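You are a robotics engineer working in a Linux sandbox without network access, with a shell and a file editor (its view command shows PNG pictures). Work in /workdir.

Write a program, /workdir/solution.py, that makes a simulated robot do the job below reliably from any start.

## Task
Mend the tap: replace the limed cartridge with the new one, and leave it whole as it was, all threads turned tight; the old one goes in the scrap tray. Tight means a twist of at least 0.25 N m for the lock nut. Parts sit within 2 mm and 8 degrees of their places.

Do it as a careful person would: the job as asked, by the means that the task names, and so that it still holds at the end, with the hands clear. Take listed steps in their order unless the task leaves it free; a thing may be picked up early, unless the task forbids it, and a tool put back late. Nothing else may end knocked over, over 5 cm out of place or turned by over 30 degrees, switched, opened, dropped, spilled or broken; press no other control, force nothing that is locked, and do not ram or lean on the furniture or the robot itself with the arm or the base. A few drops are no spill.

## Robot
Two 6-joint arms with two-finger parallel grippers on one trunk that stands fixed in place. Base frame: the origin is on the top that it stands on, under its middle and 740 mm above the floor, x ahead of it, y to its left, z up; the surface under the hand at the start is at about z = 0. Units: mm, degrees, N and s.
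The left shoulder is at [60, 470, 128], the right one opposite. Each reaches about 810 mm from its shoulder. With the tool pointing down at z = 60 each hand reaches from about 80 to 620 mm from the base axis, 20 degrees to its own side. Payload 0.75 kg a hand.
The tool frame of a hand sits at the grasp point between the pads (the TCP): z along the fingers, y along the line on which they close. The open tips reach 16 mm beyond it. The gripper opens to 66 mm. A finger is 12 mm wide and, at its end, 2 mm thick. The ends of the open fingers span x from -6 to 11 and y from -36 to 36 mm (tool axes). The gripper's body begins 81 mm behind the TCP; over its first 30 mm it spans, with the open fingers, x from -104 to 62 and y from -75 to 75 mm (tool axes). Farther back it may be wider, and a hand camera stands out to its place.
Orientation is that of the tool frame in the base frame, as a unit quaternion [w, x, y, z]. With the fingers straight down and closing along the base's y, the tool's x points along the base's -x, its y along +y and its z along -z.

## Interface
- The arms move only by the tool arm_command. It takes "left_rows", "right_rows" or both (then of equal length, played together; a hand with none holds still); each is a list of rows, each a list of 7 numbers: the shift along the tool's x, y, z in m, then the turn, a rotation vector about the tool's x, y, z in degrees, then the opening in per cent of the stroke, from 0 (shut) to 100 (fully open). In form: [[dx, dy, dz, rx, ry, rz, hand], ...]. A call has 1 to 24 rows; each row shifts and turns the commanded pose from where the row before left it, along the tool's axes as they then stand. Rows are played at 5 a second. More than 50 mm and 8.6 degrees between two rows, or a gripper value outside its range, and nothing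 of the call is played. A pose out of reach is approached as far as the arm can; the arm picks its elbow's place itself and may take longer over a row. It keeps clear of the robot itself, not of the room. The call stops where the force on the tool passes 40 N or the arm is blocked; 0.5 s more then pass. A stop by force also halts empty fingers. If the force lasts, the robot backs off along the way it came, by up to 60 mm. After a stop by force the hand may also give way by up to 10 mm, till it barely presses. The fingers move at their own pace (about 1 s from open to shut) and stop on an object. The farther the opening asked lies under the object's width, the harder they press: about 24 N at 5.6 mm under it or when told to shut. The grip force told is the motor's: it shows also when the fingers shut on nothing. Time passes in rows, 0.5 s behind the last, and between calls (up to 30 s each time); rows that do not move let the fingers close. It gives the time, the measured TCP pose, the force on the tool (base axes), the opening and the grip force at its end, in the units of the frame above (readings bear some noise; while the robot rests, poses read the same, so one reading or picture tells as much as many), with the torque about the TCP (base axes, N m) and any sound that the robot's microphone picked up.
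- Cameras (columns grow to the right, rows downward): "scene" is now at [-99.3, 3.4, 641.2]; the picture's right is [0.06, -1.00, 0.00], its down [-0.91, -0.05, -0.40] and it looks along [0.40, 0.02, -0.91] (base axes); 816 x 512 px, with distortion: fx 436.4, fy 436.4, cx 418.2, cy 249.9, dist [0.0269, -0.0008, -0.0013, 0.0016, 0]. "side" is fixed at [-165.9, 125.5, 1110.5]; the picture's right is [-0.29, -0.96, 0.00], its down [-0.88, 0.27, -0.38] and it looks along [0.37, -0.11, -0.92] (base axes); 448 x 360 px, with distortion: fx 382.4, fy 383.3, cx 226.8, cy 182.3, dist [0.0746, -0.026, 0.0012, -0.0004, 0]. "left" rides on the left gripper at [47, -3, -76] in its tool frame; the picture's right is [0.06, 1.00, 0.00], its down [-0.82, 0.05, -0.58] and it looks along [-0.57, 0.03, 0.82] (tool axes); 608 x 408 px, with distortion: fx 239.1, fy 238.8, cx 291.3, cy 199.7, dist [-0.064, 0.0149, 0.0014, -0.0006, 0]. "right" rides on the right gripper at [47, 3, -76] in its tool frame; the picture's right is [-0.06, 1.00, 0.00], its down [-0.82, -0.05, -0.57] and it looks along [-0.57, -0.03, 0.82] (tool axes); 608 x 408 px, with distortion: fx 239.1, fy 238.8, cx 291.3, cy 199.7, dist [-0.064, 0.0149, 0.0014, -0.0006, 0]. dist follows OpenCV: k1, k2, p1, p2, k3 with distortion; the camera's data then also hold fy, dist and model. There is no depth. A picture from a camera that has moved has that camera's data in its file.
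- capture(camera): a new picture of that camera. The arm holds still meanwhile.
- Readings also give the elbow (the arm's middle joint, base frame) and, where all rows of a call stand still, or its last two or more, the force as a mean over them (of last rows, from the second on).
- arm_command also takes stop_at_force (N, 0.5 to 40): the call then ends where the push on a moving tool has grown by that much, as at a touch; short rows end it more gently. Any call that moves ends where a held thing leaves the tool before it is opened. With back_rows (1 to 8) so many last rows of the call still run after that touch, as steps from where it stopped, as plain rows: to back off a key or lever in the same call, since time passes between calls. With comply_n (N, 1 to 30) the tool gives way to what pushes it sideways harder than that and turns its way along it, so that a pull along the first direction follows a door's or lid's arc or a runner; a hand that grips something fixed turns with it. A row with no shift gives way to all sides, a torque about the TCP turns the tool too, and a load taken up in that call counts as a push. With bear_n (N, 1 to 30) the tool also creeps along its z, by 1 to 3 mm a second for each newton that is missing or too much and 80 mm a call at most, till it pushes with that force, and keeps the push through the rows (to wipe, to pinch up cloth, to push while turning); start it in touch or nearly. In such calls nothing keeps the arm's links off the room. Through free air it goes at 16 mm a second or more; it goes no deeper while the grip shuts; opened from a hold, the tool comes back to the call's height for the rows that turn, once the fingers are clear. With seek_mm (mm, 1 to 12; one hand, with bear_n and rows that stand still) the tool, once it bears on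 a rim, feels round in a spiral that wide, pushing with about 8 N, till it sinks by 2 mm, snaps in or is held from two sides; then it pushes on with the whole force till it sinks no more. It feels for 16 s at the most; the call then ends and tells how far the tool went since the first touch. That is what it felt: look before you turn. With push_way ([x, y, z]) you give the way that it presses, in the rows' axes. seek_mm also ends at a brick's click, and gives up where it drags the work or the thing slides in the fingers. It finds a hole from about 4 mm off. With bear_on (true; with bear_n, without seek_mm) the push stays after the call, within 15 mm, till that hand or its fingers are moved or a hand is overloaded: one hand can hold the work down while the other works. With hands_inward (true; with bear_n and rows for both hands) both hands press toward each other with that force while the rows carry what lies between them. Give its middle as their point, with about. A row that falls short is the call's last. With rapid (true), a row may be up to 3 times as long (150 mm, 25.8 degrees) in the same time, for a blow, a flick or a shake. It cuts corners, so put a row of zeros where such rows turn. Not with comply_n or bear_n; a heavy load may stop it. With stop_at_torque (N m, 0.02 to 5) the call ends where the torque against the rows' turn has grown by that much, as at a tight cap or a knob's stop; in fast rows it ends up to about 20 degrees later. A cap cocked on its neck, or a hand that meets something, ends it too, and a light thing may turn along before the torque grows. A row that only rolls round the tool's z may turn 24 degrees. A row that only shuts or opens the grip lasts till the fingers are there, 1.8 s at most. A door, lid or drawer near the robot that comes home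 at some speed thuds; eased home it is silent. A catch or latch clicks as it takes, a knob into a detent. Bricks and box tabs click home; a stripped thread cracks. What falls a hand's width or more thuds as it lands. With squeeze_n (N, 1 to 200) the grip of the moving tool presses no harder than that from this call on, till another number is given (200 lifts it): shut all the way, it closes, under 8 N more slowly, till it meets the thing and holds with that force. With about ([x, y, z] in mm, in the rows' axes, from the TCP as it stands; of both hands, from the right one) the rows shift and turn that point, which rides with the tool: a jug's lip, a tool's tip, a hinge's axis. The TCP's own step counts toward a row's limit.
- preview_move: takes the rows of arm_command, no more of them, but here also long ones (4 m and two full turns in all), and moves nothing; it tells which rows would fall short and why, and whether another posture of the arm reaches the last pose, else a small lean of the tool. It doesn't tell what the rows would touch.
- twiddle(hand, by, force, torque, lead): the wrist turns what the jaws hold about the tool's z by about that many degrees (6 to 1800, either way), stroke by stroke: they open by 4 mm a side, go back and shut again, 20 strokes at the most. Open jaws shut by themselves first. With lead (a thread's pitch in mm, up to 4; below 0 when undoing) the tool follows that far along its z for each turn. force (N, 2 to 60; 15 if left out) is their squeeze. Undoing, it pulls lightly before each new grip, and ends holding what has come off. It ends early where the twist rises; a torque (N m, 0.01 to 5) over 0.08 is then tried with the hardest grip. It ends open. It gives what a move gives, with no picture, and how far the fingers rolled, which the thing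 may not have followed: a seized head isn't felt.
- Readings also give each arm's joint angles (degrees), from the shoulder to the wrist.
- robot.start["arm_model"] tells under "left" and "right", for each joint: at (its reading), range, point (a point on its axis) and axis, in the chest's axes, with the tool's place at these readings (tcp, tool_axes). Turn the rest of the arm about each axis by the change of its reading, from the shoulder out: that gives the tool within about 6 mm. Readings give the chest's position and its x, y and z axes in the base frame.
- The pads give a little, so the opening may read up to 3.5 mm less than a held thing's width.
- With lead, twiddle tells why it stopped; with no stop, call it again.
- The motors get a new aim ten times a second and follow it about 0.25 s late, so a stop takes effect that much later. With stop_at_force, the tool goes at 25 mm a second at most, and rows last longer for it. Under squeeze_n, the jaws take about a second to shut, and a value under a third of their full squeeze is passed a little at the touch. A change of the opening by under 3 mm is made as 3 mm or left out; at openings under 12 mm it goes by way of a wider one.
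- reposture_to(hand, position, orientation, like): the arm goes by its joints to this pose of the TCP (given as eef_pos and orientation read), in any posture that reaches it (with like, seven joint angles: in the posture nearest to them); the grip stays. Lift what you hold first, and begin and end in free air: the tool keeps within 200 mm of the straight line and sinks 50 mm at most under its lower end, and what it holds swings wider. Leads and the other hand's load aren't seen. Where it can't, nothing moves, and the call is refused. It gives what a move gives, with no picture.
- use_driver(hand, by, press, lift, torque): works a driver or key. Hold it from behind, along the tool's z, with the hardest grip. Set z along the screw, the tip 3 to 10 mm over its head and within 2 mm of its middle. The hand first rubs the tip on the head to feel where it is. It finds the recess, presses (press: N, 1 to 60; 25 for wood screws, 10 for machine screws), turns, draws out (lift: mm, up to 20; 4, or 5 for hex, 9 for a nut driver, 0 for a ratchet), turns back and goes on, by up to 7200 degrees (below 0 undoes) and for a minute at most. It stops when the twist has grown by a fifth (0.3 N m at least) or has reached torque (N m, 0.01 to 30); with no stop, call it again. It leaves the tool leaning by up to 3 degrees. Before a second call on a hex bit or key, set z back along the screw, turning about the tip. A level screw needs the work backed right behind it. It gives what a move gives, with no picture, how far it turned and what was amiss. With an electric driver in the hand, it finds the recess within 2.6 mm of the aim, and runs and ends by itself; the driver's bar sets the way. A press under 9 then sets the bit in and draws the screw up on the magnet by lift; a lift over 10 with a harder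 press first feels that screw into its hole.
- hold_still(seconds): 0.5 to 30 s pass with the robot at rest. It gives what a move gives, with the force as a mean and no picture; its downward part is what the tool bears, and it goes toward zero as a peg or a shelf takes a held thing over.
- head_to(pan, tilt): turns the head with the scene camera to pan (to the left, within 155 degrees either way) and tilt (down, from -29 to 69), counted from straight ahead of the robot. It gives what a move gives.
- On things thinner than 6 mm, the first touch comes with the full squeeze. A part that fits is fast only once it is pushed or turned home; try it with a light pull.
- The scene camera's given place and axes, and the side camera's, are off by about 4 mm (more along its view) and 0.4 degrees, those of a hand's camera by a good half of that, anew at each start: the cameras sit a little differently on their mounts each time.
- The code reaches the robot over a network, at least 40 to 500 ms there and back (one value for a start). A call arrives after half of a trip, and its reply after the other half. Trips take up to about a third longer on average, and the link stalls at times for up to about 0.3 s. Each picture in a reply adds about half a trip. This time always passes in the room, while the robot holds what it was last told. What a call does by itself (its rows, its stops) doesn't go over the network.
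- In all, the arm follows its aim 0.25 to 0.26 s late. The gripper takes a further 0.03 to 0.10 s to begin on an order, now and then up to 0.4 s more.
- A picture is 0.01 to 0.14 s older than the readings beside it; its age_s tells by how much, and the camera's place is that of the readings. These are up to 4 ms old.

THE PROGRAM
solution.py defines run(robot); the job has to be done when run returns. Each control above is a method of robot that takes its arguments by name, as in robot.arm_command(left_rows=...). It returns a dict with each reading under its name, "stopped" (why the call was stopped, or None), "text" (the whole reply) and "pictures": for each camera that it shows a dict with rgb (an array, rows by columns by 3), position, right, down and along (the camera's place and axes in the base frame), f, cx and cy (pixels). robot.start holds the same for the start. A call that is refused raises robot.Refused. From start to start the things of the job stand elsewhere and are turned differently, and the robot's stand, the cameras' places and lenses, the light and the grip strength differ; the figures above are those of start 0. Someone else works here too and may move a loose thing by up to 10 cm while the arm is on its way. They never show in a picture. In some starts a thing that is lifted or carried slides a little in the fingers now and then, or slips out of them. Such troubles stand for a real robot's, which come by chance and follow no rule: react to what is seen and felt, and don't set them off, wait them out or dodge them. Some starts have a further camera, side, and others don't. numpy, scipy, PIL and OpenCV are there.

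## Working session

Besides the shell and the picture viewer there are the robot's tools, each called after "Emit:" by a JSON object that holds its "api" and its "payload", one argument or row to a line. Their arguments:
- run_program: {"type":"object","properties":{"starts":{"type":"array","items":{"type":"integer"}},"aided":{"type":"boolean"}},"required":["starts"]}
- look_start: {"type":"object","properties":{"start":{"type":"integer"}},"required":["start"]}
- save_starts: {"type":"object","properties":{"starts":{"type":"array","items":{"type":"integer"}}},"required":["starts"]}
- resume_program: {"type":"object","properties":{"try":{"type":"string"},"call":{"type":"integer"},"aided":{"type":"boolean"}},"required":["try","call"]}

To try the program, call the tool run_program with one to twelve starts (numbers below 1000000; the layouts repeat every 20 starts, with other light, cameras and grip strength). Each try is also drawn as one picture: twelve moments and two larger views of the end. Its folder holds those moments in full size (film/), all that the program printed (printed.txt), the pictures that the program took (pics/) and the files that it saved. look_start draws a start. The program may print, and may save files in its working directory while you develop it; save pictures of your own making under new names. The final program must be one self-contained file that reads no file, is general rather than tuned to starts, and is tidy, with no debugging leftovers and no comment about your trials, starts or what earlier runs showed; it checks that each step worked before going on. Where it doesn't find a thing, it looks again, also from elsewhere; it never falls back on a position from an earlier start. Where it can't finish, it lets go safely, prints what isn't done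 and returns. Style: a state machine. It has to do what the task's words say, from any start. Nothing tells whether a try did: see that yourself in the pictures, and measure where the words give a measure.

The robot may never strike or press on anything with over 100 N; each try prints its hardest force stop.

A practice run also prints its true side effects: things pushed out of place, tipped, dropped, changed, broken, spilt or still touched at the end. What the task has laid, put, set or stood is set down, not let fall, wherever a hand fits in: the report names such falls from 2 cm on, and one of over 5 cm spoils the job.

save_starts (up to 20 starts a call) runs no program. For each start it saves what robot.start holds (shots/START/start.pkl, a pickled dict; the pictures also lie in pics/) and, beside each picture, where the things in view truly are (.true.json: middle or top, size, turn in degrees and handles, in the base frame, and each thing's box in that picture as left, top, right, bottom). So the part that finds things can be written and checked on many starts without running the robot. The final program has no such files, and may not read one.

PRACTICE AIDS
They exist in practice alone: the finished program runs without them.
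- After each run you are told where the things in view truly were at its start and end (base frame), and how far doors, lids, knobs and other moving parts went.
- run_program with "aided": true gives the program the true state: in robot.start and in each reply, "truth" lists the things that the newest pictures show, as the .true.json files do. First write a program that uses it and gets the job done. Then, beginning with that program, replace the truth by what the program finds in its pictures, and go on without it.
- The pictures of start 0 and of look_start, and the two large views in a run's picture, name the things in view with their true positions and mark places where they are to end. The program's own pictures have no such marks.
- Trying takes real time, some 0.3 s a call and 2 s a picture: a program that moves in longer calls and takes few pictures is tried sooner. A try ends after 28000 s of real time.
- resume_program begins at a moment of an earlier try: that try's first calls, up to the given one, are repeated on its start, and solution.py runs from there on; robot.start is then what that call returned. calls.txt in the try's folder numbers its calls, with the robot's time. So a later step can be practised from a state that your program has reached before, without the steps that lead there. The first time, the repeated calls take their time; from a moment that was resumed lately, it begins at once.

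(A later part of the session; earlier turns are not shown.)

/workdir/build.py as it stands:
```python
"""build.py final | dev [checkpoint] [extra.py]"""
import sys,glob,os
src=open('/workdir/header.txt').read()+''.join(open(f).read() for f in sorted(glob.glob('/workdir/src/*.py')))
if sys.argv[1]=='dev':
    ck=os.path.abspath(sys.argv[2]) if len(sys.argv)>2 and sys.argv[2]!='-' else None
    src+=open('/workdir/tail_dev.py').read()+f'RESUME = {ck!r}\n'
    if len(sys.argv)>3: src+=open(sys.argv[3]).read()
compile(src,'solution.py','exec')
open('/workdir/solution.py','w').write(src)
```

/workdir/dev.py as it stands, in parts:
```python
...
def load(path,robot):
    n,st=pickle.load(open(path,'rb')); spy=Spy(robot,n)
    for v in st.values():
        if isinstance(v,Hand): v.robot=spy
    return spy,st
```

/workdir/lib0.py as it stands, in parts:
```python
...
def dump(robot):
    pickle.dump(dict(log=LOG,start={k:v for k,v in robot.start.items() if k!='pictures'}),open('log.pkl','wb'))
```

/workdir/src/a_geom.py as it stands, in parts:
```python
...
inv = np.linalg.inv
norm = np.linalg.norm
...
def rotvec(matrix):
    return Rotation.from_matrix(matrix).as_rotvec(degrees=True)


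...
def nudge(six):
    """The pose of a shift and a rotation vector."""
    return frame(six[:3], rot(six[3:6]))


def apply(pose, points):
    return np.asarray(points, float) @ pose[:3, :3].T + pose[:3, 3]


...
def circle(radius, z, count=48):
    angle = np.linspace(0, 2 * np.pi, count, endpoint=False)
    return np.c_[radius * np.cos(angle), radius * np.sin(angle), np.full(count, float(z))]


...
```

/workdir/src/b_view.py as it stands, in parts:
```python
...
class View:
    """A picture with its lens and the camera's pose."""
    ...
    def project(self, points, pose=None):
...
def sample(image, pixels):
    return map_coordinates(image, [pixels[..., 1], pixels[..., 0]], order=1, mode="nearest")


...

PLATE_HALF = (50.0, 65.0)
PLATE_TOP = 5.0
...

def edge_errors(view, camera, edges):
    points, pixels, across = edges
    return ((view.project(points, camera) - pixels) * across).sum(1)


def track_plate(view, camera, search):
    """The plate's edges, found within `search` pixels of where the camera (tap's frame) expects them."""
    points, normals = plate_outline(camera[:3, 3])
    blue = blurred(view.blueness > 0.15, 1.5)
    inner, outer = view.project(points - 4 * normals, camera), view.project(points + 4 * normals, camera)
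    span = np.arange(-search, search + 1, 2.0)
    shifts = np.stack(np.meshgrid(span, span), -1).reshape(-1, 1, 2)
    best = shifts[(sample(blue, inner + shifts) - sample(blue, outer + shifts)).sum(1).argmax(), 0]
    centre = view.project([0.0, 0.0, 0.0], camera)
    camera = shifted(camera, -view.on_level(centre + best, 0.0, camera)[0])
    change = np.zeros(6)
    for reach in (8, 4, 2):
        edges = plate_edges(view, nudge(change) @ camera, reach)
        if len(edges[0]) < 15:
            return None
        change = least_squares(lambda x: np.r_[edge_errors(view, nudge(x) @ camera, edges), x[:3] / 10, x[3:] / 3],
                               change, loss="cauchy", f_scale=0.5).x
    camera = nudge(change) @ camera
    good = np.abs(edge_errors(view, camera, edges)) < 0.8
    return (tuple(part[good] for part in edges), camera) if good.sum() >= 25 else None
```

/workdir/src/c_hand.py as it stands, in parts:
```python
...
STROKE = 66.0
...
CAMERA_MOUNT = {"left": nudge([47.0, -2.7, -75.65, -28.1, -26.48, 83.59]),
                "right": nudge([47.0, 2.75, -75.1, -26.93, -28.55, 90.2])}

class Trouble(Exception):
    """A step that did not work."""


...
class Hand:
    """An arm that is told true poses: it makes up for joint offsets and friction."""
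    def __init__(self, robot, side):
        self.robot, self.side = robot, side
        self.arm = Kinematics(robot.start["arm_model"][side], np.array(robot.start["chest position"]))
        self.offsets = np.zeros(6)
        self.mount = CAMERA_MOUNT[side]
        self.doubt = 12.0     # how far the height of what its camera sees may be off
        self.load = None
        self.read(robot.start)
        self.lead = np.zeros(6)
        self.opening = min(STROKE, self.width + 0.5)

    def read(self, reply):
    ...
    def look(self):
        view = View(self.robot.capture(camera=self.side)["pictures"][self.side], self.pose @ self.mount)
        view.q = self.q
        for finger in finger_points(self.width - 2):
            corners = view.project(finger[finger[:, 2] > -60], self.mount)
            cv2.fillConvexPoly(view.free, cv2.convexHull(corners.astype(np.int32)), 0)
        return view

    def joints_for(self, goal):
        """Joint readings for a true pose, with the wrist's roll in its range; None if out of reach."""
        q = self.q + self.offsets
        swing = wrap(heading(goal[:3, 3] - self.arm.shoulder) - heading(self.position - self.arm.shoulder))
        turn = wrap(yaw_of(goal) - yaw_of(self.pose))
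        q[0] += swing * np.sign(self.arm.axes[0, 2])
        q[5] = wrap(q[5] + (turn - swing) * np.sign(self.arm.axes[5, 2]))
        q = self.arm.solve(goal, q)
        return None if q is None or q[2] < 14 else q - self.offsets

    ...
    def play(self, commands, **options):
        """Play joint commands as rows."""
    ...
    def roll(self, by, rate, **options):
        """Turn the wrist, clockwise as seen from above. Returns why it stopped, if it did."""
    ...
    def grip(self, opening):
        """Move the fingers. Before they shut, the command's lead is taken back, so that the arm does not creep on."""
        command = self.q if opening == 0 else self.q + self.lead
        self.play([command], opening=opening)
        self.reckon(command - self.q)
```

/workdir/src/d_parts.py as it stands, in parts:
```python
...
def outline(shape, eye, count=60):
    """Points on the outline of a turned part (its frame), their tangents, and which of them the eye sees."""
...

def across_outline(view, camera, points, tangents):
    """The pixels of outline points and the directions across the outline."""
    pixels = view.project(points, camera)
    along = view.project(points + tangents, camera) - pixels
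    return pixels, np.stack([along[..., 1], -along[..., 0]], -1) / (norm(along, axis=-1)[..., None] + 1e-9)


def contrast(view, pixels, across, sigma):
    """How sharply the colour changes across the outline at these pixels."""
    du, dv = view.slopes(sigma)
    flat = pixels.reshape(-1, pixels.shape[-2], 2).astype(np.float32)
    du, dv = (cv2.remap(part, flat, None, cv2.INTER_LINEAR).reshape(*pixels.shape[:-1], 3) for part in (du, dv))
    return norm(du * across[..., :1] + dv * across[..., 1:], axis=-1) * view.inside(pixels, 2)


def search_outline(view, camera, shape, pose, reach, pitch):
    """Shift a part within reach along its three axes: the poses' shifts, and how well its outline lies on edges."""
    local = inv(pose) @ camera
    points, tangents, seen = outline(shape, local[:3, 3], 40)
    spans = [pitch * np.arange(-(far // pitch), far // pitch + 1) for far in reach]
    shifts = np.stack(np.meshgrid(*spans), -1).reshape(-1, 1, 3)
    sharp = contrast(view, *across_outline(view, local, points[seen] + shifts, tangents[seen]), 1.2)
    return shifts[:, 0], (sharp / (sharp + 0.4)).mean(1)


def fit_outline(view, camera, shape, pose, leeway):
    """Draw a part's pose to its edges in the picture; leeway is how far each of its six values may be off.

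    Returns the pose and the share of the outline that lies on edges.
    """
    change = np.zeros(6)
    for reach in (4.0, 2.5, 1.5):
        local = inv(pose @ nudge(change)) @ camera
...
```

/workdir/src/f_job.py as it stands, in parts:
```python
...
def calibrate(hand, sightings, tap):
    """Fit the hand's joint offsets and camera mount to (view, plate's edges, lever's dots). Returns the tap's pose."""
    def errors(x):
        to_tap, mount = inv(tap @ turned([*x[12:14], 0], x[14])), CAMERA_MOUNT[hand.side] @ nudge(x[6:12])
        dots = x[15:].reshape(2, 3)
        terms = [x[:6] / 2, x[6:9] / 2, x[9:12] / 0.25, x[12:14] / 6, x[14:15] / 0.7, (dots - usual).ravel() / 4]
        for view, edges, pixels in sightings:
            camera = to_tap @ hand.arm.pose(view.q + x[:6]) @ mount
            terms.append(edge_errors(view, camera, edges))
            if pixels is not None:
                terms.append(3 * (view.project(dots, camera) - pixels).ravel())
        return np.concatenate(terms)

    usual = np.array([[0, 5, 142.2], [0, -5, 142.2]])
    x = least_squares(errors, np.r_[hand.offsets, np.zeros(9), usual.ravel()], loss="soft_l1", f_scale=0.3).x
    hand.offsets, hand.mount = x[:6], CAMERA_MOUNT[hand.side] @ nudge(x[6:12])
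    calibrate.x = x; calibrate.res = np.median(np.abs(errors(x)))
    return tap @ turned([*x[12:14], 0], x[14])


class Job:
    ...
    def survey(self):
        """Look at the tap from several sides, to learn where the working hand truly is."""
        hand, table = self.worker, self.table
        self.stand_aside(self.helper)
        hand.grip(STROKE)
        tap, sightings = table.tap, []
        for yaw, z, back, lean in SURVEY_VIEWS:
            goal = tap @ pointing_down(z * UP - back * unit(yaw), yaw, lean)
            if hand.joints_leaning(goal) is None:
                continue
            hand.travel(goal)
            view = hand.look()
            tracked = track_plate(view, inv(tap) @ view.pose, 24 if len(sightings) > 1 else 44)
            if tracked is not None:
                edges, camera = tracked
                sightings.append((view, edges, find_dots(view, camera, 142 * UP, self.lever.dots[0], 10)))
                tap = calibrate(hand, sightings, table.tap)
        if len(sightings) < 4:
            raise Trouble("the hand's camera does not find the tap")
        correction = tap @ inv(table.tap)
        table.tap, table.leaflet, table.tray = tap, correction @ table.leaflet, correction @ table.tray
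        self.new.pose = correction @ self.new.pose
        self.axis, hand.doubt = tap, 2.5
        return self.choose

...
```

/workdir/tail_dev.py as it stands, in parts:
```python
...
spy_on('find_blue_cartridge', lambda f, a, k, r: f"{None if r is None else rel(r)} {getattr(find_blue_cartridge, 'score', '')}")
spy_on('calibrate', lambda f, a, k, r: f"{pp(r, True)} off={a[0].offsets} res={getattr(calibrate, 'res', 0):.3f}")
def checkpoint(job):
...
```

View /workdir/v/m.png

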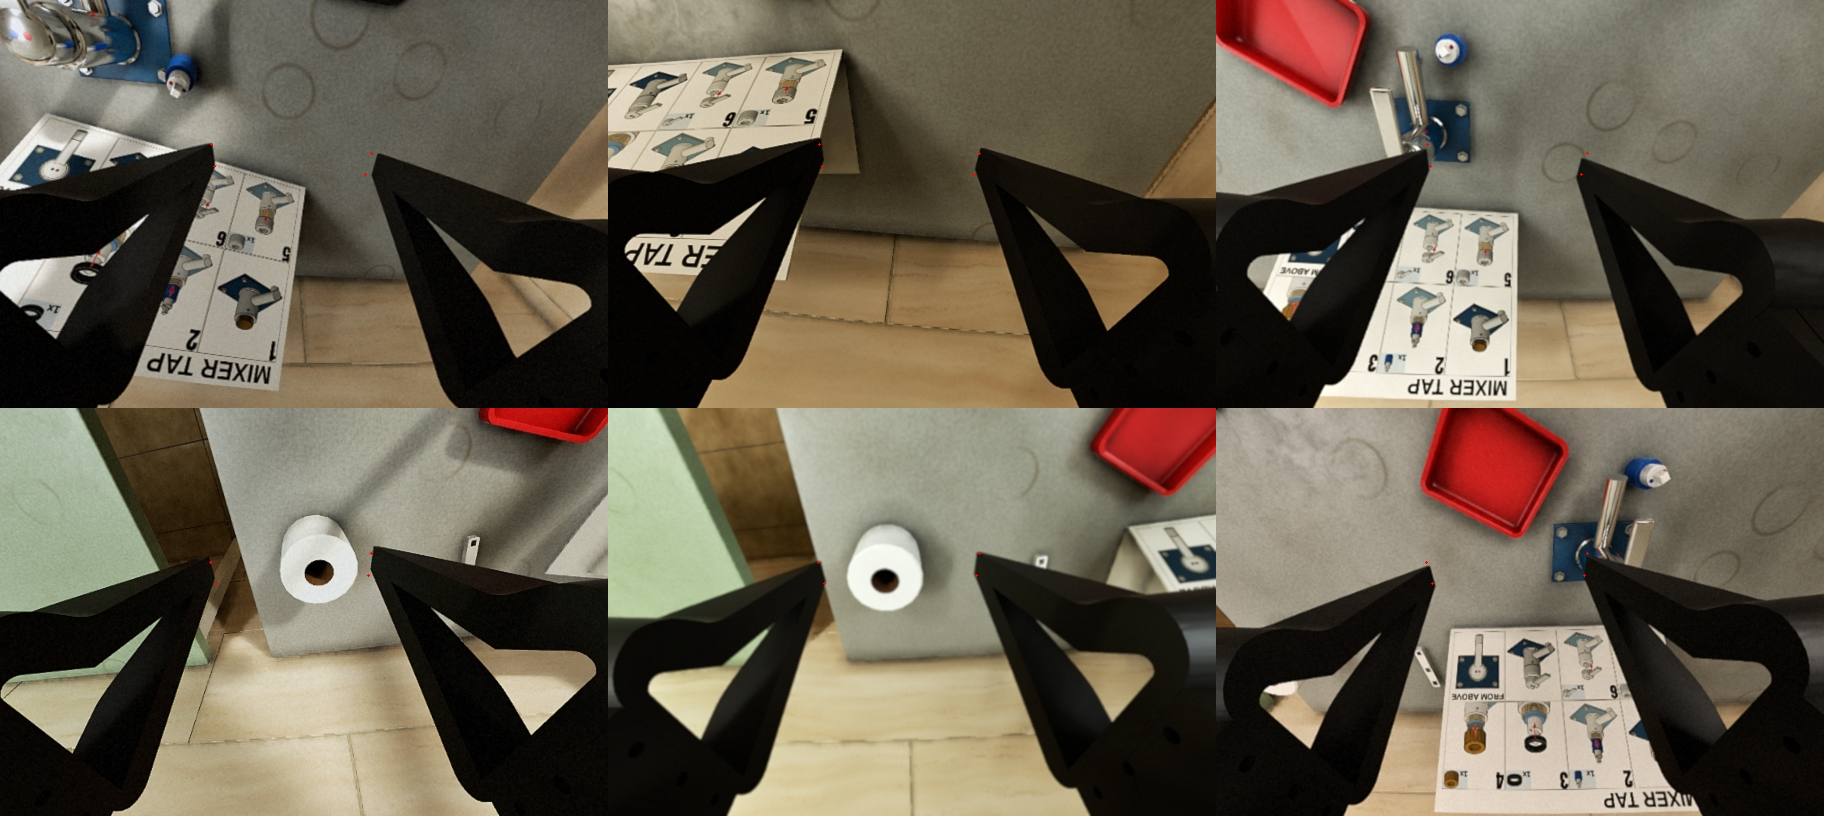

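```bash
cd /workdir && cat > t17.py <<'EOF'
from dev import *
# finger lines: p = [a,b, c,d,e,f, tipz]
def lines(p,w):
    pts,tan,kind=[],[],[]
    for side in (-1,1):
        for u in np.arange(3,58,3.0):
            pts.append([p[0]+p[1]*u,side*w/2,16-u]); tan.append(np.array([p[1],0,-1])*-side); kind.append(0)
        for u in np.arange(3,36,2.0):
            pts.append([p[2]+p[3]*u,side*(w/2+p[4]+p[5]*u),16-u]); tan.append(np.array([p[3],side*p[5],-1])*side); kind.append(1)
        for x in (0,1.5,3,4.5):
            pts.append([x,side*w/2,p[6]]); tan.append(np.array([-side,0,0.])); kind.append(2)
    return np.array(pts),np.array(tan),np.array(kind)
def find(v,cam,p,w,reach):
    pts,tan,kind=lines(p,w); start,ac=across_outline(v,cam,pts,tan)
    steps=np.arange(-reach,reach+.01,.25); line=start[:,None]+steps[None,:,None]*ac[:,None]
    g=sample(v.grey,line)
    rise=gaussian_filter1d(g,3,axis=1,order=1)
    dark=np.roll(g,12,1)
    sc=rise/(dark+15); k=sc[:,4:-4].argmax(1)+4
    r=np.arange(len(k))
    for _ in range(8):
        k=np.clip(k+(rise[r,np.minimum(k+1,len(steps)-1)]>rise[r,k])-1*(rise[r,k-1]>rise[r,k]),1,len(steps)-2)
    good=(rise[r,k]>1.5)
    return good,start+steps[k,None]*ac,ac
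if __name__=='__main__':
    data=[]
    for s in range(40):
        st=pickle.load(open(f'shots/{s}/start.pkl','rb'))
        for side in ('left','right'): data.append((View(st['pictures'][side]),side,st[side+'_gripper_width']))
    v,side,w=data[0]
    p=np.array([8,0.32,-2,-0.16,2,0.4,16.])
    pts,tan,kind=lines(p,66); start,ac=across_outline(v,CAMERA_MOUNT[side],pts,tan)
    im=cv2.resize(np.clip(v.rgb,0,255).astype(np.uint8)[:,:,::-1],None,fx=2,fy=2)
    for a,b in zip(start,ac): cv2.line(im,tuple((a*2).astype(int)),tuple(((a+5*b)*2).astype(int)),(0,0,255),1)
    cv2.imwrite('v/m.png',im)
EOF
python3 t17.py
```

```text
(no output)
```

View /workdir/v/m.png

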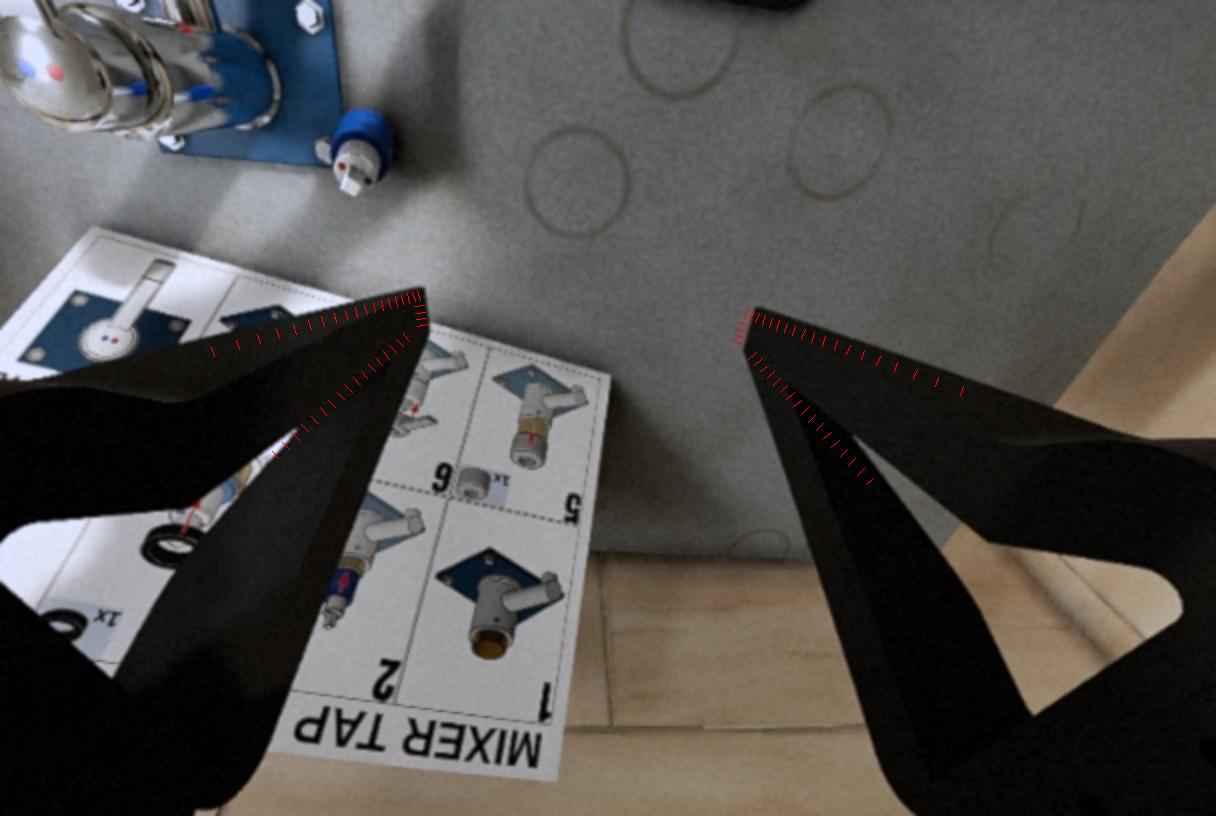

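```bash
cd /workdir && cat > t18.py <<'EOF'
from t17 import *
from scipy.sparse import lil_matrix
data=[]
for s in range(40):
    st=pickle.load(open(f'shots/{s}/start.pkl','rb'))
    for side in ('left','right'): data.append((View(st['pictures'][side]),side,st[side+'_gripper_width']))
p=np.array([-2,-0.16,8,0.32,2,0.1,16.]); X=np.zeros((len(data),6))
v,side,w=data[0]
pts,tan,kind=lines(p,66); start,ac=across_outline(v,CAMERA_MOUNT[side],pts,tan); print(ac[[0,20,37,42,62,78]])
import t17
def find2(v,cam,p,reach):
    pts,tan,kind=lines(p,66); start,ac=across_outline(v,cam,pts,tan*SG[:,None])
    steps=np.arange(-reach-1,reach+1.01,.25); line=start[:,None]+steps[None,:,None]*ac[:,None]
    g=sample(v.grey,line); rise=gaussian_filter1d(g,3,axis=1,order=1)
    dark=np.maximum.accumulate(g,1); dark=np.c_[np.repeat(dark[:,:1],8,1),dark[:,:-8]]
    k=(rise/(dark+10))[:,4:-4].argmax(1)+4; r=np.arange(len(k))
    for _ in range(6): k=np.clip(k+(rise[r,k+1]>rise[r,k])-1*(rise[r,k-1]>rise[r,k]),1,len(steps)-2)
    return rise[r,k]>1.0,start+steps[k,None]*ac,ac
mid=v.project([2,0,16],CAMERA_MOUNT[side])
SG=np.where(kind==1,np.sign(-ac[:,1]),np.sign(((mid-start)*ac)[:,0]*1)); print(SG[[0,20,37,42,62,78]])
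sig=np.array([2.5,2.5,2.5,.25,.25,.25])
for reach in (14,8,4,2.5,2.5):
    obs=[find2(v,CAMERA_MOUNT[side]@nudge(x),p,reach) for (v,side,w),x in zip(data,X)]
    def res(z):
        p=z[:7]; X=z[7:].reshape(-1,6); pts=lines(p,66)[0]; out=[]
        for (v,side,w),x,(g,px,ac) in zip(data,X,obs):
            e=((v.project(pts,CAMERA_MOUNT[side]@nudge(x))-px)*ac).sum(1)*g
            out+= [np.sign(e)*np.sqrt(np.log1p((e/(reach/6))**2))*(reach/6)/0.4,x/sig]
        return np.concatenate(out+[[(p[4]-1.5)*2,(p[6]-16)*.3]])
    n=len(kind)+6; J=lil_matrix((n*len(data)+2,7+6*len(data))); J[:,:7]=1
    for i in range(len(data)): J[i*n:(i+1)*n,7+6*i:13+6*i]=1
    r=least_squares(res,np.r_[p,X.ravel()],jac_sparsity=J,x_scale='jac',max_nfev=40); p=r.x[:7]; X=r.x[7:].reshape(-1,6)
    print(reach,p.round(3),'med',np.median(np.abs(r.fun))*.4,'mean',X[0::2].mean(0),X[1::2].mean(0),'sd',X.std(0))
print(X[24],X[25], 'tool frame shift', CAMERA_MOUNT['left'][:3,:3]@X[24,:3], CAMERA_MOUNT['right'][:3,:3]@X[25,:3])
np.set_printoptions(precision=4); print(p)
pickle.dump((p,X),open('fingers.pkl','wb'))
ims=[]
for i in (0,1,24,25):
    v,side,w=data[i]; im=cv2.resize(np.clip(v.rgb,0,255).astype(np.uint8)[100:380,100:500,::-1],None,fx=2,fy=2)
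    for a in v.project(lines(p,66)[0],CAMERA_MOUNT[side]@nudge(X[i])): cv2.circle(im,tuple(((a+.25-100)*2).round().astype(int)),1,(0,0,255),-1)
    ims.append(im)
cv2.imwrite('v/m.png',np.vstack([np.hstack(ims[:2]),np.hstack(ims[2:])]))
EOF
time python3 t18.py
```

```text
[[ 0.93  0.38]
 [-0.18 -0.98]
 [-0.99  0.13]
 [-0.95  0.33]
 [ 0.27 -0.96]
 [ 0.97  0.26]]
[ 1.  1. -1.  1.  1. -1.]
14 [-0.72 -0.17  8.    0.22  6.95  0.42 16.14] med 0.1532584612758422 mean [ 0.73 -0.63 -0.44  0.06 -0.32  0.01] [-0.05 -0.72 -0.72  0.   -0.04  0.42] sd [1.24 1.01 2.39 0.37 0.52 0.48]
8 [-0.89 -0.17  9.88  0.25  0.62  0.24 17.35] med 0.11242973792237272 mean [ 0.51 -1.67  0.78  0.01 -0.21 -0.09] [-0.72 -0.97 -0.11  0.06  0.32  0.11] sd [1.03 1.27 2.33 0.23 0.34 0.17]
4 [-1.66 -0.17  8.6   0.26  1.03  0.23 16.34] med 0.08697956841926212 mean [ 0.4  -0.32  0.49 -0.01 -0.18 -0.12] [-0.47  0.34 -0.39  0.04  0.21  0.19] sd [0.95 1.18 2.36 0.23 0.28 0.2 ]
2.5 [-1.65 -0.17  8.68  0.25  0.81  0.25 16.35] med 0.042234054555086324 mean [ 0.4  -0.32  0.49  0.   -0.18 -0.12] [-0.47  0.32 -0.38  0.03  0.21  0.18] sd [0.95 1.2  2.36 0.21 0.28 0.2 ]
2.5 [-1.65 -0.17  8.69  0.25  0.78  0.24 16.36] med 0.026234852437984003 mean [ 0.4  -0.32  0.5   0.   -0.18 -0.12] [-0.47  0.32 -0.37  0.03  0.21  0.18] sd [0.95 1.2  2.36 0.22 0.27 0.2 ]
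[ 1.74 -1.25 -0.99  0.11 -0.1  -0.12] [-1.28  1.72 -5.94  0.21  0.05 -0.05] tool frame shift [ 1.69  1.64 -0.09] [ 2.08 -1.16 -5.85]
[-1.6542 -0.167   8.687   0.2536  0.7751  0.2409 16.3575]
real	0m10.217s
user	0m9.730s
sys	0m0.687s
```

View /workdir/v/m.png

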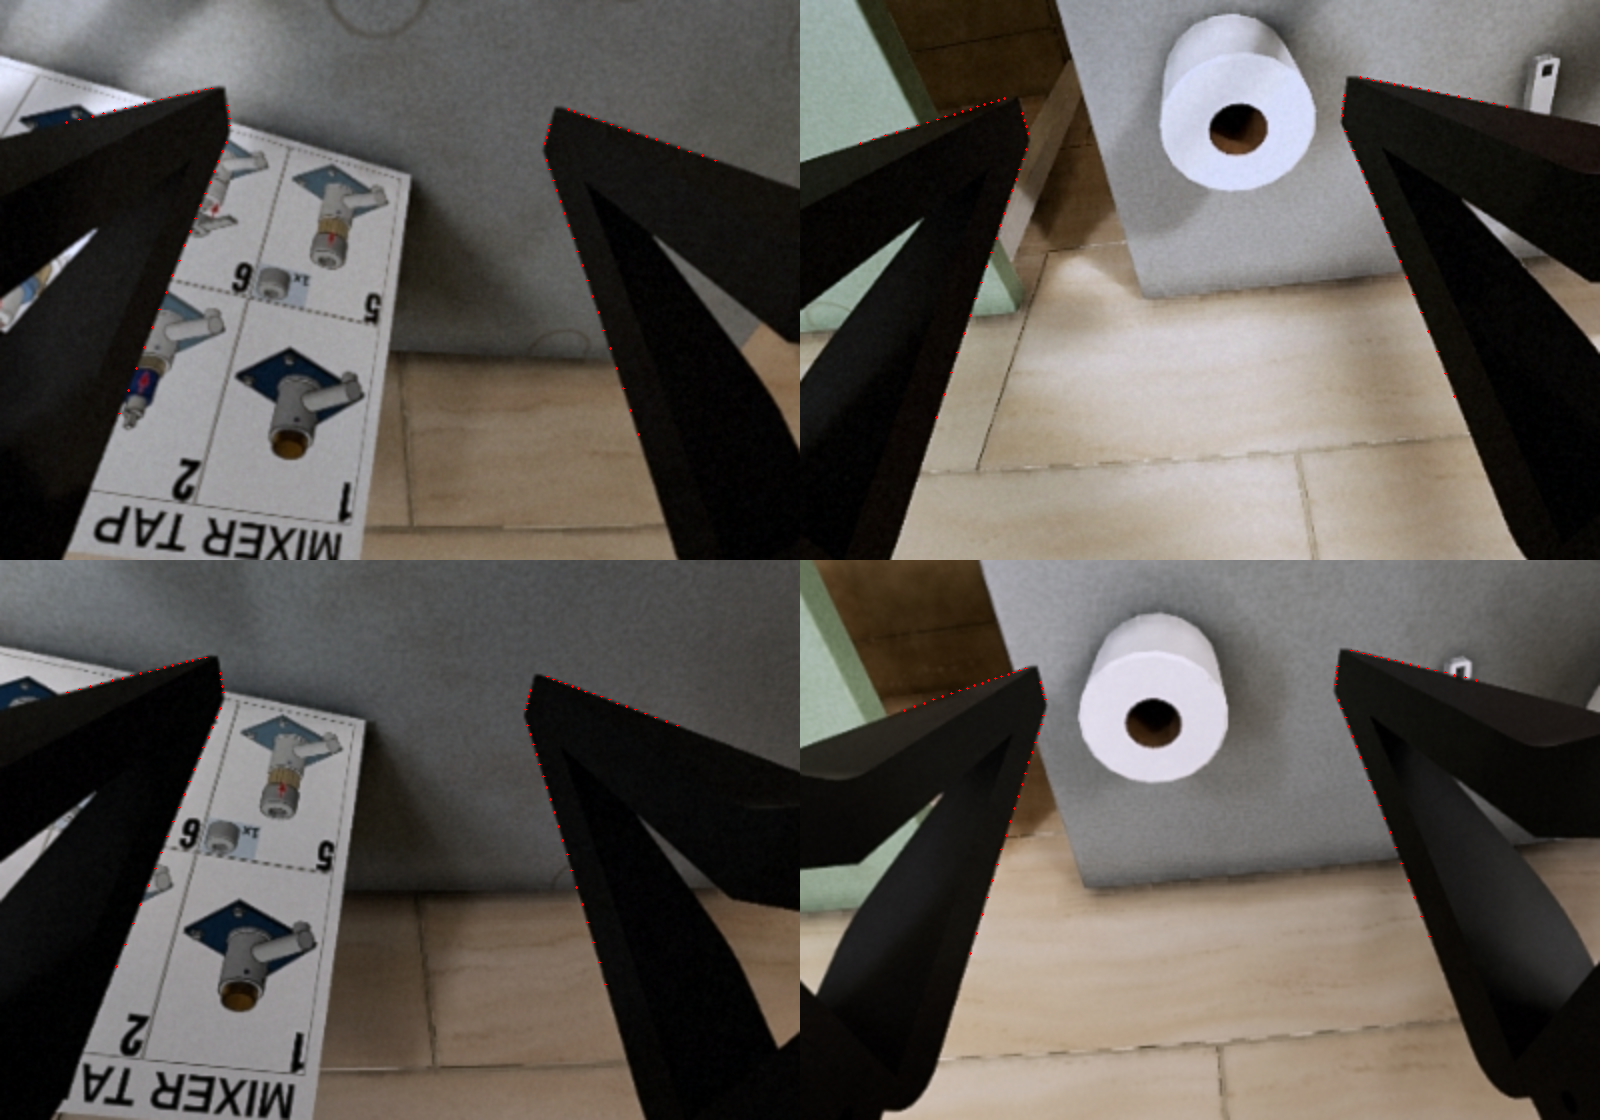

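```bash
cd /workdir && python3 - <<'EOF'
p='src/b_view.py'; s=open(p).read()
s=s.replace('''PLATE_HALF = (50.0, 65.0)''','''def across_outline(view, camera, points, tangents):
    """The pixels of outline points and the directions across the outline."""
    pixels = view.project(points, camera)
    along = view.project(points + tangents, camera) - pixels
    return pixels, np.stack([along[..., 1], -along[..., 0]], -1) / (norm(along, axis=-1)[..., None] + 1e-9)


def edge_errors(view, camera, edges):
    points, pixels, across = edges
    return ((view.project(points, camera) - pixels) * across).sum(1)


def finger_edges(view, mount, reach):
    """Look across the open fingers' expected outline for the step from black: (points, pixels, normals)."""
    points, tangents = [], []
    for side in (-1, 1):
        for tip, way, length, sense in (((-1.65, 33 * side, 16), (-0.167, 0, -1), 57, -side),
                                        ((8.69, 33.78 * side, 16), (0.254, 0.241 * side, -1), 36, side)):
            points += [tip + np.multiply(way, up) for up in np.linspace(3, length, 18)]
            tangents += [np.multiply(way, sense)] * 18
    points = np.array(points)
    start, across = across_outline(view, mount, points, np.array(tangents))
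    steps = np.arange(-reach - 3, reach + 1.01, 0.25)
    grey = sample(view.grey, start[:, None] + steps[None, :, None] * across[:, None])
    rise = gaussian_filter1d(grey, 3, axis=1, order=1)[:, 8:]
    peaks = (rise[:, 1:-1] > rise[:, :-2]) & (rise[:, 1:-1] >= rise[:, 2:]) & (rise[:, 1:-1] > 1)
    k = (peaks * rise[:, 1:-1] / (np.maximum.accumulate(grey, 1)[:, 1:-9] + 10)).argmax(1)
    good = peaks.any(1)
    return points[good], (start + steps[k + 9, None] * across)[good], across[good]


PLATE_HALF = (50.0, 65.0)''')
s=s.replace('''def edge_errors(view, camera, edges):
    points, pixels, across = edges
    return ((view.project(points, camera) - pixels) * across).sum(1)


def track_plate''','''def track_plate''')
open(p,'w').write(s)
p='src/d_parts.py'; s=open(p).read()
a=s.index('def across_outline'); b=s.index('def contrast')
s=s[:a]+s[b:]; open(p,'w').write(s)
p='src/c_hand.py'; s=open(p).read()
s=s.replace('''

class Trouble''','''MOUNT_PLAY = np.array([1.2, 1.2, 2.5, 0.25, 0.25, 0.25])


class Trouble''')
s=s.replace('''        self.mount = CAMERA_MOUNT[side]
''','''        self.mount = CAMERA_MOUNT[side]
        self.fingers = None   # a picture of the open fingers, and their edges in it
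''')
s=s.replace('''    def joints_for(self, goal):''','''    def mount_errors(self, change):
        """How badly a change of the camera's mount fits the fingers' edges and the mount's play."""
        view, edges = self.fingers
        return np.r_[edge_errors(view, CAMERA_MOUNT[self.side] @ nudge(change), edges), 0.3 * change / MOUNT_PLAY]

    def find_mount(self):
        """Find out how the camera sits on the hand, from where it sees the open fingers."""
        self.grip(STROKE)
        view, change = self.look(), np.zeros(6)
        for reach in (14, 6, 2.5):
            self.fingers = view, finger_edges(view, CAMERA_MOUNT[self.side] @ nudge(change), reach)
            change = least_squares(self.mount_errors, change, loss="cauchy", f_scale=reach / 8).x
        self.mount = CAMERA_MOUNT[self.side] @ nudge(change)

    def joints_for(self, goal):''')
open(p,'w').write(s)
p='src/f_job.py'; s=open(p).read()
s=s.replace('''terms = [x[:6] / 2, x[6:9] / 2, x[9:12] / 0.25, x[12:14] / 6,''','''terms = [x[:6] / 2, 3 * hand.mount_errors(x[6:12]), x[12:14] / 6,''')
s=s.replace('''        hand.grip(STROKE)
        tap, sightings = table.tap, []''','''        for each in self.hands:
            each.find_mount()
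        tap, sightings = table.tap, []''')
s=s.replace('''    x = least_squares(errors, np.r_[hand.offsets, np.zeros(9), usual.ravel()], loss="soft_l1", f_scale=0.3).x''','''    change = inv(CAMERA_MOUNT[hand.side]) @ hand.mount
    x = np.r_[hand.offsets, change[:3, 3], rotvec(change[:3, :3]), np.zeros(3), usual.ravel()]
    x = least_squares(errors, x, loss="soft_l1", f_scale=0.3).x''')
open(p,'w').write(s)
s=open('tail_dev.py').read()
s=s.replace('''off={a[0].offsets} res''','''off={a[0].offsets} mount={calibrate.x[6:12]} res''')
open('tail_dev.py','w').write(s)
EOF
cat > t19.py <<'EOF'
from dev import *
p,X=pickle.load(open('fingers.pkl','rb'))
class R:
    Refused=KeyError
    def capture(s,camera): return s.start
D=[]
for s in range(40):
    r=R(); r.start=pickle.load(open(f'shots/{s}/start.pkl','rb'))
    for i,side in enumerate(('left','right')):
        h=Hand(r,side); h.grip=lambda o:None; h.find_mount()
        ref=CAMERA_MOUNT[side]@nudge(X[2*s+i])
        d=apply(h.mount@inv(ref),[0,0,16])-[0,0,16]; D.append(np.r_[d,rotvec(h.mount[:3,:3]@ref[:3,:3].T),len(h.fingers[1][0])])
D=np.array(D); print(D.mean(0),D.std(0),np.abs(D).max(0),D[:,-1].min())
EOF
python3 t19.py
```

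```text
[ 0.02  0.1   0.34  0.03 -0.03  0.27 70.1 ] [0.08 0.3  0.97 0.14 0.08 0.89 3.49] [ 0.44  1.07  3.49  0.56  0.4   3.24 72.  ] 58.0
```

```bash
cd /workdir && python3 - <<'EOF'
p='src/b_view.py'; s=open(p).read()
s=s.replace('''        for tip, way, length, sense in (((-1.65, 33 * side, 16), (-0.167, 0, -1), 57, -side),
                                        ((8.69, 33.78 * side, 16), (0.254, 0.241 * side, -1), 36, side)):
            points += [tip + np.multiply(way, up) for up in np.linspace(3, length, 18)]
            tangents += [np.multiply(way, sense)] * 18
''','''        for corner, way, steps, sense in (((-1.65, 33 * side, 16), (-0.167, 0, -1), range(3, 58, 3), -side),
                                          ((8.69, 33.78 * side, 16), (0.254, 0.241 * side, -1), range(3, 36, 2), side),
                                          ((0, 33 * side, 16.36), (1, 0, 0), range(6), side)):
            points += [corner + np.multiply(way, step) for step in steps]
            tangents += [np.multiply(way, sense)] * len(steps)
''')
open(p,'w').write(s)
p='src/c_hand.py'; s=open(p).read()
s=s.replace('''change, loss="cauchy", f_scale=reach / 8).x''','''change, loss="soft_l1", f_scale=reach / 8).x''').replace("0.3 * change / MOUNT_PLAY","0.5 * change / MOUNT_PLAY")
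open(p,'w').write(s)
EOF
python3 t19.py; sed -i 's/loss="soft_l1", f_scale=reach \/ 8/loss="cauchy", f_scale=reach \/ 4/' src/c_hand.py; python3 t19.py
```

```text
[ 0.03  0.01  0.04  0.02  0.02  0.05 82.28] [0.11 0.11 0.32 0.11 0.07 0.4  3.26] [ 0.63  0.63  1.86  0.56  0.45  2.29 84.  ] 72.0
[ 0.02  0.    0.02  0.01 -0.    0.02 82.28] [0.03 0.03 0.11 0.04 0.04 0.11 3.24] [ 0.18  0.26  0.89  0.17  0.17  0.82 84.  ] 72.0
```

```bash
cd /workdir && cat > lg.sh <<'EOF'
#!/bin/bash
# lg.sh run [pattern-from] [lines]: brief log
f=$(ls -d /workdir/runs/$1*)/out.txt
if [ -z "$2" ]; then grep -a '^==\|^!!' $f | cut -c1-110 | tr '\n' ';' | sed 's/== //g;s/(call //g'; echo; else awk -v p="$2" '$0 ~ p {f=1} f' $f | head -${3:-60} | cut -c1-${4:-175}; fi
EOF
chmod +x lg.sh; python3 build.py dev
```

```text
(no output)
```

Emit:
{"api": "run_program", "payload": {
  "starts": [12,9,13],
  "aided": true
}}

```text
start 12: the program crashed; ended at 19 s after 16 calls; force stops 0; side effects: none; picture: runs/033_start12/film.png
truly, at the start (base frame, mm): cartridge middle [82.0, 215.0, 40.0], turned 89.0 degrees; dome cover middle [238.0, 120.0, 95.0], turned -90.0 degrees; tap lever middle [204.0, 120.0, 132.0], turned -90.0 degrees; scrap tray top [168.0, -110.0, 4.0], turned -97.0 degrees; toilet roll middle [418.0, -500.0, 49.0], turned -11.0 degrees; leaflet middle [507.0, 131.0, 133.0], turned -102.0 degrees; airer arm middle [498.0, -220.0, 6.0], turned 6.0 degrees
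truly, at the end (base frame, mm): cartridge middle [82.0, 215.0, 40.0], turned 89.0 degrees; dome cover middle [238.0, 120.0, 95.0], turned -90.0 degrees; tap lever middle [204.0, 120.0, 132.0], turned -90.0 degrees; scrap tray top [168.0, -110.0, 4.0], turned -97.0 degrees; leaflet middle [507.0, 131.0, 133.0], turned -102.0 degrees; scrap tray middle [168.0, -110.0, 15.0], turned -97.0 degrees; toilet roll middle [418.0, -500.0, 49.0], turned -11.0 degrees; airer arm middle [498.0, -220.0, 6.0], turned 6.0 degrees
Traceback (most recent call last):
  File "solution.py", line 1562, in run
    JOB.run()
    ~~~~~~~^^
  File "solution.py", line 955, in run
    state = state()
  File "solution.py", line 1531, in g
    log(f"== {name} {job.part.name if job.plan else ''} (call {job.robot.n}, t={job.robot.last['time']:.0f})")
                                                                                ~~~~~~~~~~~~~~^^^^^^^^
KeyError: 'time'

start 9: the program crashed; ended at 24 s after 16 calls; force stops 0; side effects: none; picture: runs/033_start9/film.png
truly, at the start (base frame, mm): cartridge middle [340.0, 116.0, 40.0], turned 75.0 degrees; dome cover middle [238.0, 170.0, 95.0], turned -90.0 degrees; tap lever middle [204.0, 170.0, 132.0], turned -90.0 degrees; scrap tray top [231.0, -19.0, 4.0], turned -109.0 degrees; toilet roll middle [418.0, -450.0, 49.0], turned -11.0 degrees; leaflet middle [529.0, 116.0, 133.0], turned -87.0 degrees
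truly, at the end (base frame, mm): cartridge middle [340.0, 116.0, 40.0], turned 75.0 degrees; dome cover middle [238.0, 170.0, 95.0], turned -90.0 degrees; tap lever middle [204.0, 170.0, 132.0], turned -90.0 degrees; scrap tray top [231.0, -19.0, 4.0], turned -109.0 degrees; scrap tray middle [231.0, -19.0, 15.0], turned -109.0 degrees; toilet roll middle [418.0, -450.0, 49.0], turned -11.0 degrees; leaflet middle [529.0, 116.0, 133.0], turned -87.0 degrees
Traceback (most recent call last):
  File "solution.py", line 1562, in run
    JOB.run()
    ~~~~~~~^^
  File "solution.py", line 955, in run
    state = state()
  File "solution.py", line 1531, in g
    log(f"== {name} {job.part.name if job.plan else ''} (call {job.robot.n}, t={job.robot.last['time']:.0f})")
                                                                                ~~~~~~~~~~~~~~^^^^^^^^
KeyError: 'time'

start 13: the program crashed; ended at 24 s after 16 calls; force stops 0; side effects: none; picture: runs/033_start13/film.png
truly, at the start (base frame, mm): cartridge middle [221.0, 274.0, 40.0], turned -34.0 degrees; dome cover middle [338.0, 120.0, 95.0], turned -90.0 degrees; tap lever middle [304.0, 120.0, 132.0], turned -90.0 degrees; scrap tray top [172.0, -59.0, 4.0], turned -84.0 degrees; toilet roll middle [518.0, -500.0, 49.0], turned -11.0 degrees; leaflet middle [551.0, 73.0, 133.0], turned -93.0 degrees
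truly, at the end (base frame, mm): cartridge middle [221.0, 274.0, 40.0], turned -34.0 degrees; dome cover middle [338.0, 120.0, 95.0], turned -90.0 degrees; tap lever middle [304.0, 120.0, 132.0], turned -90.0 degrees; scrap tray top [172.0, -59.0, 4.0], turned -84.0 degrees; leaflet middle [551.0, 73.0, 133.0], turned -93.0 degrees; scrap tray middle [172.0, -59.0, 15.0], turned -84.0 degrees; toilet roll middle [518.0, -500.0, 49.0], turned -11.0 degrees
Traceback (most recent call last):
  File "solution.py", line 1562, in run
    JOB.run()
    ~~~~~~~^^
  File "solution.py", line 955, in run
    state = state()
  File "solution.py", line 1531, in g
    log(f"== {name} {job.part.name if job.plan else ''} (call {job.robot.n}, t={job.robot.last['time']:.0f})")
                                                                                ~~~~~~~~~~~~~~^^^^^^^^
KeyError: 'time'
```

```bash
cd /workdir; for r in 033 034 035; do ./lg.sh $r; echo; done
```

```text
/workdir/runs/033_start9/out.txt:look_round lever 0, t=0);/workdir/runs/033_start9/out.txt:survey lever 0, t=0);




grep: /workdir/runs/033_start12: Is a directory
grep: /workdir/runs/033_start13: Is a directory
ls: cannot access '/workdir/runs/034*': No such file or directory
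grep: /out.txt: No such file or directory
ls: cannot access '/workdir/runs/035*': No such file or directory
grep: /out.txt: No such file or directory
```

```bash
cd /workdir && sed -i "s/t={job.robot.last\['time'\]:.0f}/t={job.hand.reply['time']:.0f}/" tail_dev.py && cat > lg.sh <<'EOF'
#!/bin/bash
# lg.sh run start [pattern-from] [lines]: brief log
if [ -z "$2" ]; then for f in /workdir/runs/$1_*/out.txt; do echo "## $f"; grep -a '^==\|^!!' $f | sed 's/== //g;s/(call //g;s/, t=.*//;s/pressure //;s/ cover//;s/lock //;s/ cartridge//;s/TROUBLE Trouble//' | cut -c1-90 | tr '\n' ';' ; echo; done
else awk -v p="$3" '$0 ~ p {f=1} f' /workdir/runs/$1_start$2/out.txt | head -${4:-60} | cut -c1-${5:-175}; fi
EOF
python3 build.py dev
```

```text
(no output)
```

Emit:
{"api": "run_program", "payload": {
  "starts": [12,9,13,0],
  "aided": true
}}

```text
start 12: the program ran to its end; ended at 409 s after 208 calls; force stops 0; side effects: none; picture: runs/034_start12/film.png
truly, at the start (base frame, mm): cartridge middle [82.0, 215.0, 40.0], turned 89.0 degrees; dome cover middle [238.0, 120.0, 95.0], turned -90.0 degrees; tap lever middle [204.0, 120.0, 132.0], turned -90.0 degrees; scrap tray top [168.0, -110.0, 4.0], turned -97.0 degrees; toilet roll middle [418.0, -500.0, 49.0], turned -11.0 degrees; leaflet middle [507.0, 131.0, 133.0], turned -102.0 degrees; airer arm middle [498.0, -220.0, 6.0], turned 6.0 degrees
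truly, at the end (base frame, mm): cartridge middle [238.0, 120.0, 93.0], turned -91.0 degrees; pressure ring middle [352.0, 432.0, 5.0], turned -90.0 degrees; dome cover middle [363.0, 324.0, 19.0], turned -90.0 degrees; tap lever middle [244.0, 262.0, 17.0], turned -89.0 degrees; lock nut middle [374.0, 225.0, 15.0], turned -36.0 degrees; limed cartridge middle [164.0, -112.0, 44.0], turned -57.0 degrees; scrap tray top [168.0, -110.0, 4.0], turned -97.0 degrees; toilet roll middle [418.0, -500.0, 49.0], turned -11.0 degrees; leaflet middle [507.0, 131.0, 133.0], turned -102.0 degrees; airer arm middle [498.0, -220.0, 6.0], turned 6.0 degrees
The lever is on the table.
The dome cover is on the table.
The lock nut is on the table.
The pressure ring is on the table.
The limed cartridge is in the tray.
The new cartridge is on the tap.
Trouble: a place is out of reach.
Trouble: the pressure ring is no longer there.
Trouble: a place is out of reach.
Trouble: a place is out of reach.
Trouble: a place is out of reach.
Trouble: a place is out of reach.
Trouble: a place is out of reach.
Not done: pressure ring to the tap, lock nut to the tap, dome cover to the tap, lever to the tap.
Trouble: a place is out of reach.

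start 9: the program ran to its end; ended at 1219 s after 621 calls; force stops 0; side effects: none; picture: runs/034_start9/film.png
truly, at the start (base frame, mm): cartridge middle [340.0, 116.0, 40.0], turned 75.0 degrees; dome cover middle [238.0, 170.0, 95.0], turned -90.0 degrees; tap lever middle [204.0, 170.0, 132.0], turned -90.0 degrees; scrap tray top [231.0, -19.0, 4.0], turned -109.0 degrees; toilet roll middle [418.0, -450.0, 49.0], turned -11.0 degrees; leaflet middle [529.0, 116.0, 133.0], turned -87.0 degrees
truly, at the end (base frame, mm): cartridge middle [238.0, 170.0, 93.0], turned -87.0 degrees; pressure ring middle [238.0, 170.0, 100.0], turned -108.0 degrees; dome cover middle [358.0, 420.0, 19.0], turned -90.0 degrees; tap lever middle [292.0, 314.0, 17.0], turned -90.0 degrees; lock nut middle [236.0, 169.0, 103.0], turned 10.0 degrees; limed cartridge middle [233.0, -17.0, 44.0], turned -89.0 degrees; scrap tray top [231.0, -19.0, 4.0], turned -109.0 degrees; toilet roll middle [418.0, -450.0, 49.0], turned -11.0 degrees
The lever is on the table.
The dome cover is on the table.
The lock nut is on the table.
The pressure ring is on the table.
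The limed cartridge is in the tray.
The new cartridge is on the tap.
The pressure ring is on the tap.
Trouble: the lock nut does not screw home.
Trouble: the lock nut is not down in its place.
Trouble: the lock nut is not down in its place.
Trouble: the lock nut is not down in its place.
Trouble: the lock nut does not go on.
Trouble: the lock nut does not go on.
Trouble: the lock nut is not down in its place.
Not done: lock nut to the tap, dome cover to the tap, lever to the tap.

start 13: the program ran to its end; ended at 716 s after 334 calls; force stops 0; side effects: none; picture: runs/034_start13/film.png
truly, at the start (base frame, mm): cartridge middle [221.0, 274.0, 40.0], turned -34.0 degrees; dome cover middle [338.0, 120.0, 95.0], turned -90.0 degrees; tap lever middle [304.0, 120.0, 132.0], turned -90.0 degrees; scrap tray top [172.0, -59.0, 4.0], turned -84.0 degrees; toilet roll middle [518.0, -500.0, 49.0], turned -11.0 degrees; leaflet middle [551.0, 73.0, 133.0], turned -93.0 degrees
truly, at the end (base frame, mm): cartridge middle [338.0, 120.0, 93.0], turned -88.0 degrees; dome cover middle [337.0, 120.0, 95.0], turned -90.0 degrees; tap lever middle [304.0, 119.0, 132.0], turned -88.0 degrees; limed cartridge middle [174.0, -60.0, 44.0], turned -120.0 degrees; scrap tray top [172.0, -59.0, 4.0], turned -84.0 degrees; toilet roll middle [518.0, -500.0, 49.0], turned -11.0 degrees
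The lever is on the table.
The dome cover is on the table.
The lock nut is on the table.
The pressure ring is on the table.
The limed cartridge is in the tray.
The new cartridge is on the tap.
The pressure ring is on the tap.
The lock nut is on the tap.
The dome cover is on the tap.
The lever is on the tap.
The tap is mended.

start 0: the program ran to its end; ended at 557 s after 309 calls; force stops 0; side effects: none; picture: runs/034_start0/film.png
truly, at the start (base frame, mm): cartridge middle [274.0, 257.0, 40.0], turned 58.0 degrees; dome cover middle [238.0, 170.0, 95.0], turned -90.0 degrees; tap lever middle [204.0, 170.0, 132.0], turned -90.0 degrees; scrap tray top [226.0, -127.0, 4.0], turned -107.0 degrees; toilet roll middle [418.0, -450.0, 49.0], turned -11.0 degrees; leaflet middle [485.0, 219.0, 133.0], turned -103.0 degrees
truly, at the end (base frame, mm): cartridge middle [385.0, 299.0, 18.0], turned 176.0 degrees; pressure ring middle [73.0, 230.0, 5.0], turned -91.0 degrees; dome cover middle [363.0, 435.0, 19.0], turned -90.0 degrees; tap lever middle [292.0, 337.0, 17.0], turned -84.0 degrees; lock nut middle [193.0, 36.0, 15.0], turned -35.0 degrees; limed cartridge middle [226.0, -112.0, 44.0], turned -95.0 degrees; scrap tray top [226.0, -127.0, 4.0], turned -107.0 degrees; toilet roll middle [418.0, -450.0, 49.0], turned -11.0 degrees; leaflet middle [485.0, 219.0, 133.0], turned -103.0 degrees
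The lever is on the table.
Trouble: the hand was stopped on its way.
Trouble: the hand was stopped on its way.
Trouble: the hand was stopped on its way.
Trouble: the hand is held down.
The dome cover is on the table.
The lock nut is on the table.
The pressure ring is on the table.
The limed cartridge is in the tray.
Trouble: the fingers missed the new cartridge.
Trouble: the new cartridge was not straight in the fingers.
Trouble: the fingers missed the new cartridge.
Trouble: the fingers missed the new cartridge.
Trouble: a place is out of reach.
Trouble: the fingers missed the new cartridge.
Trouble: the fingers missed the new cartridge.
Not done: new cartridge to the tap, pressure ring to the tap, lock nut to the tap, dome cover to the tap, lever to the tap.
```

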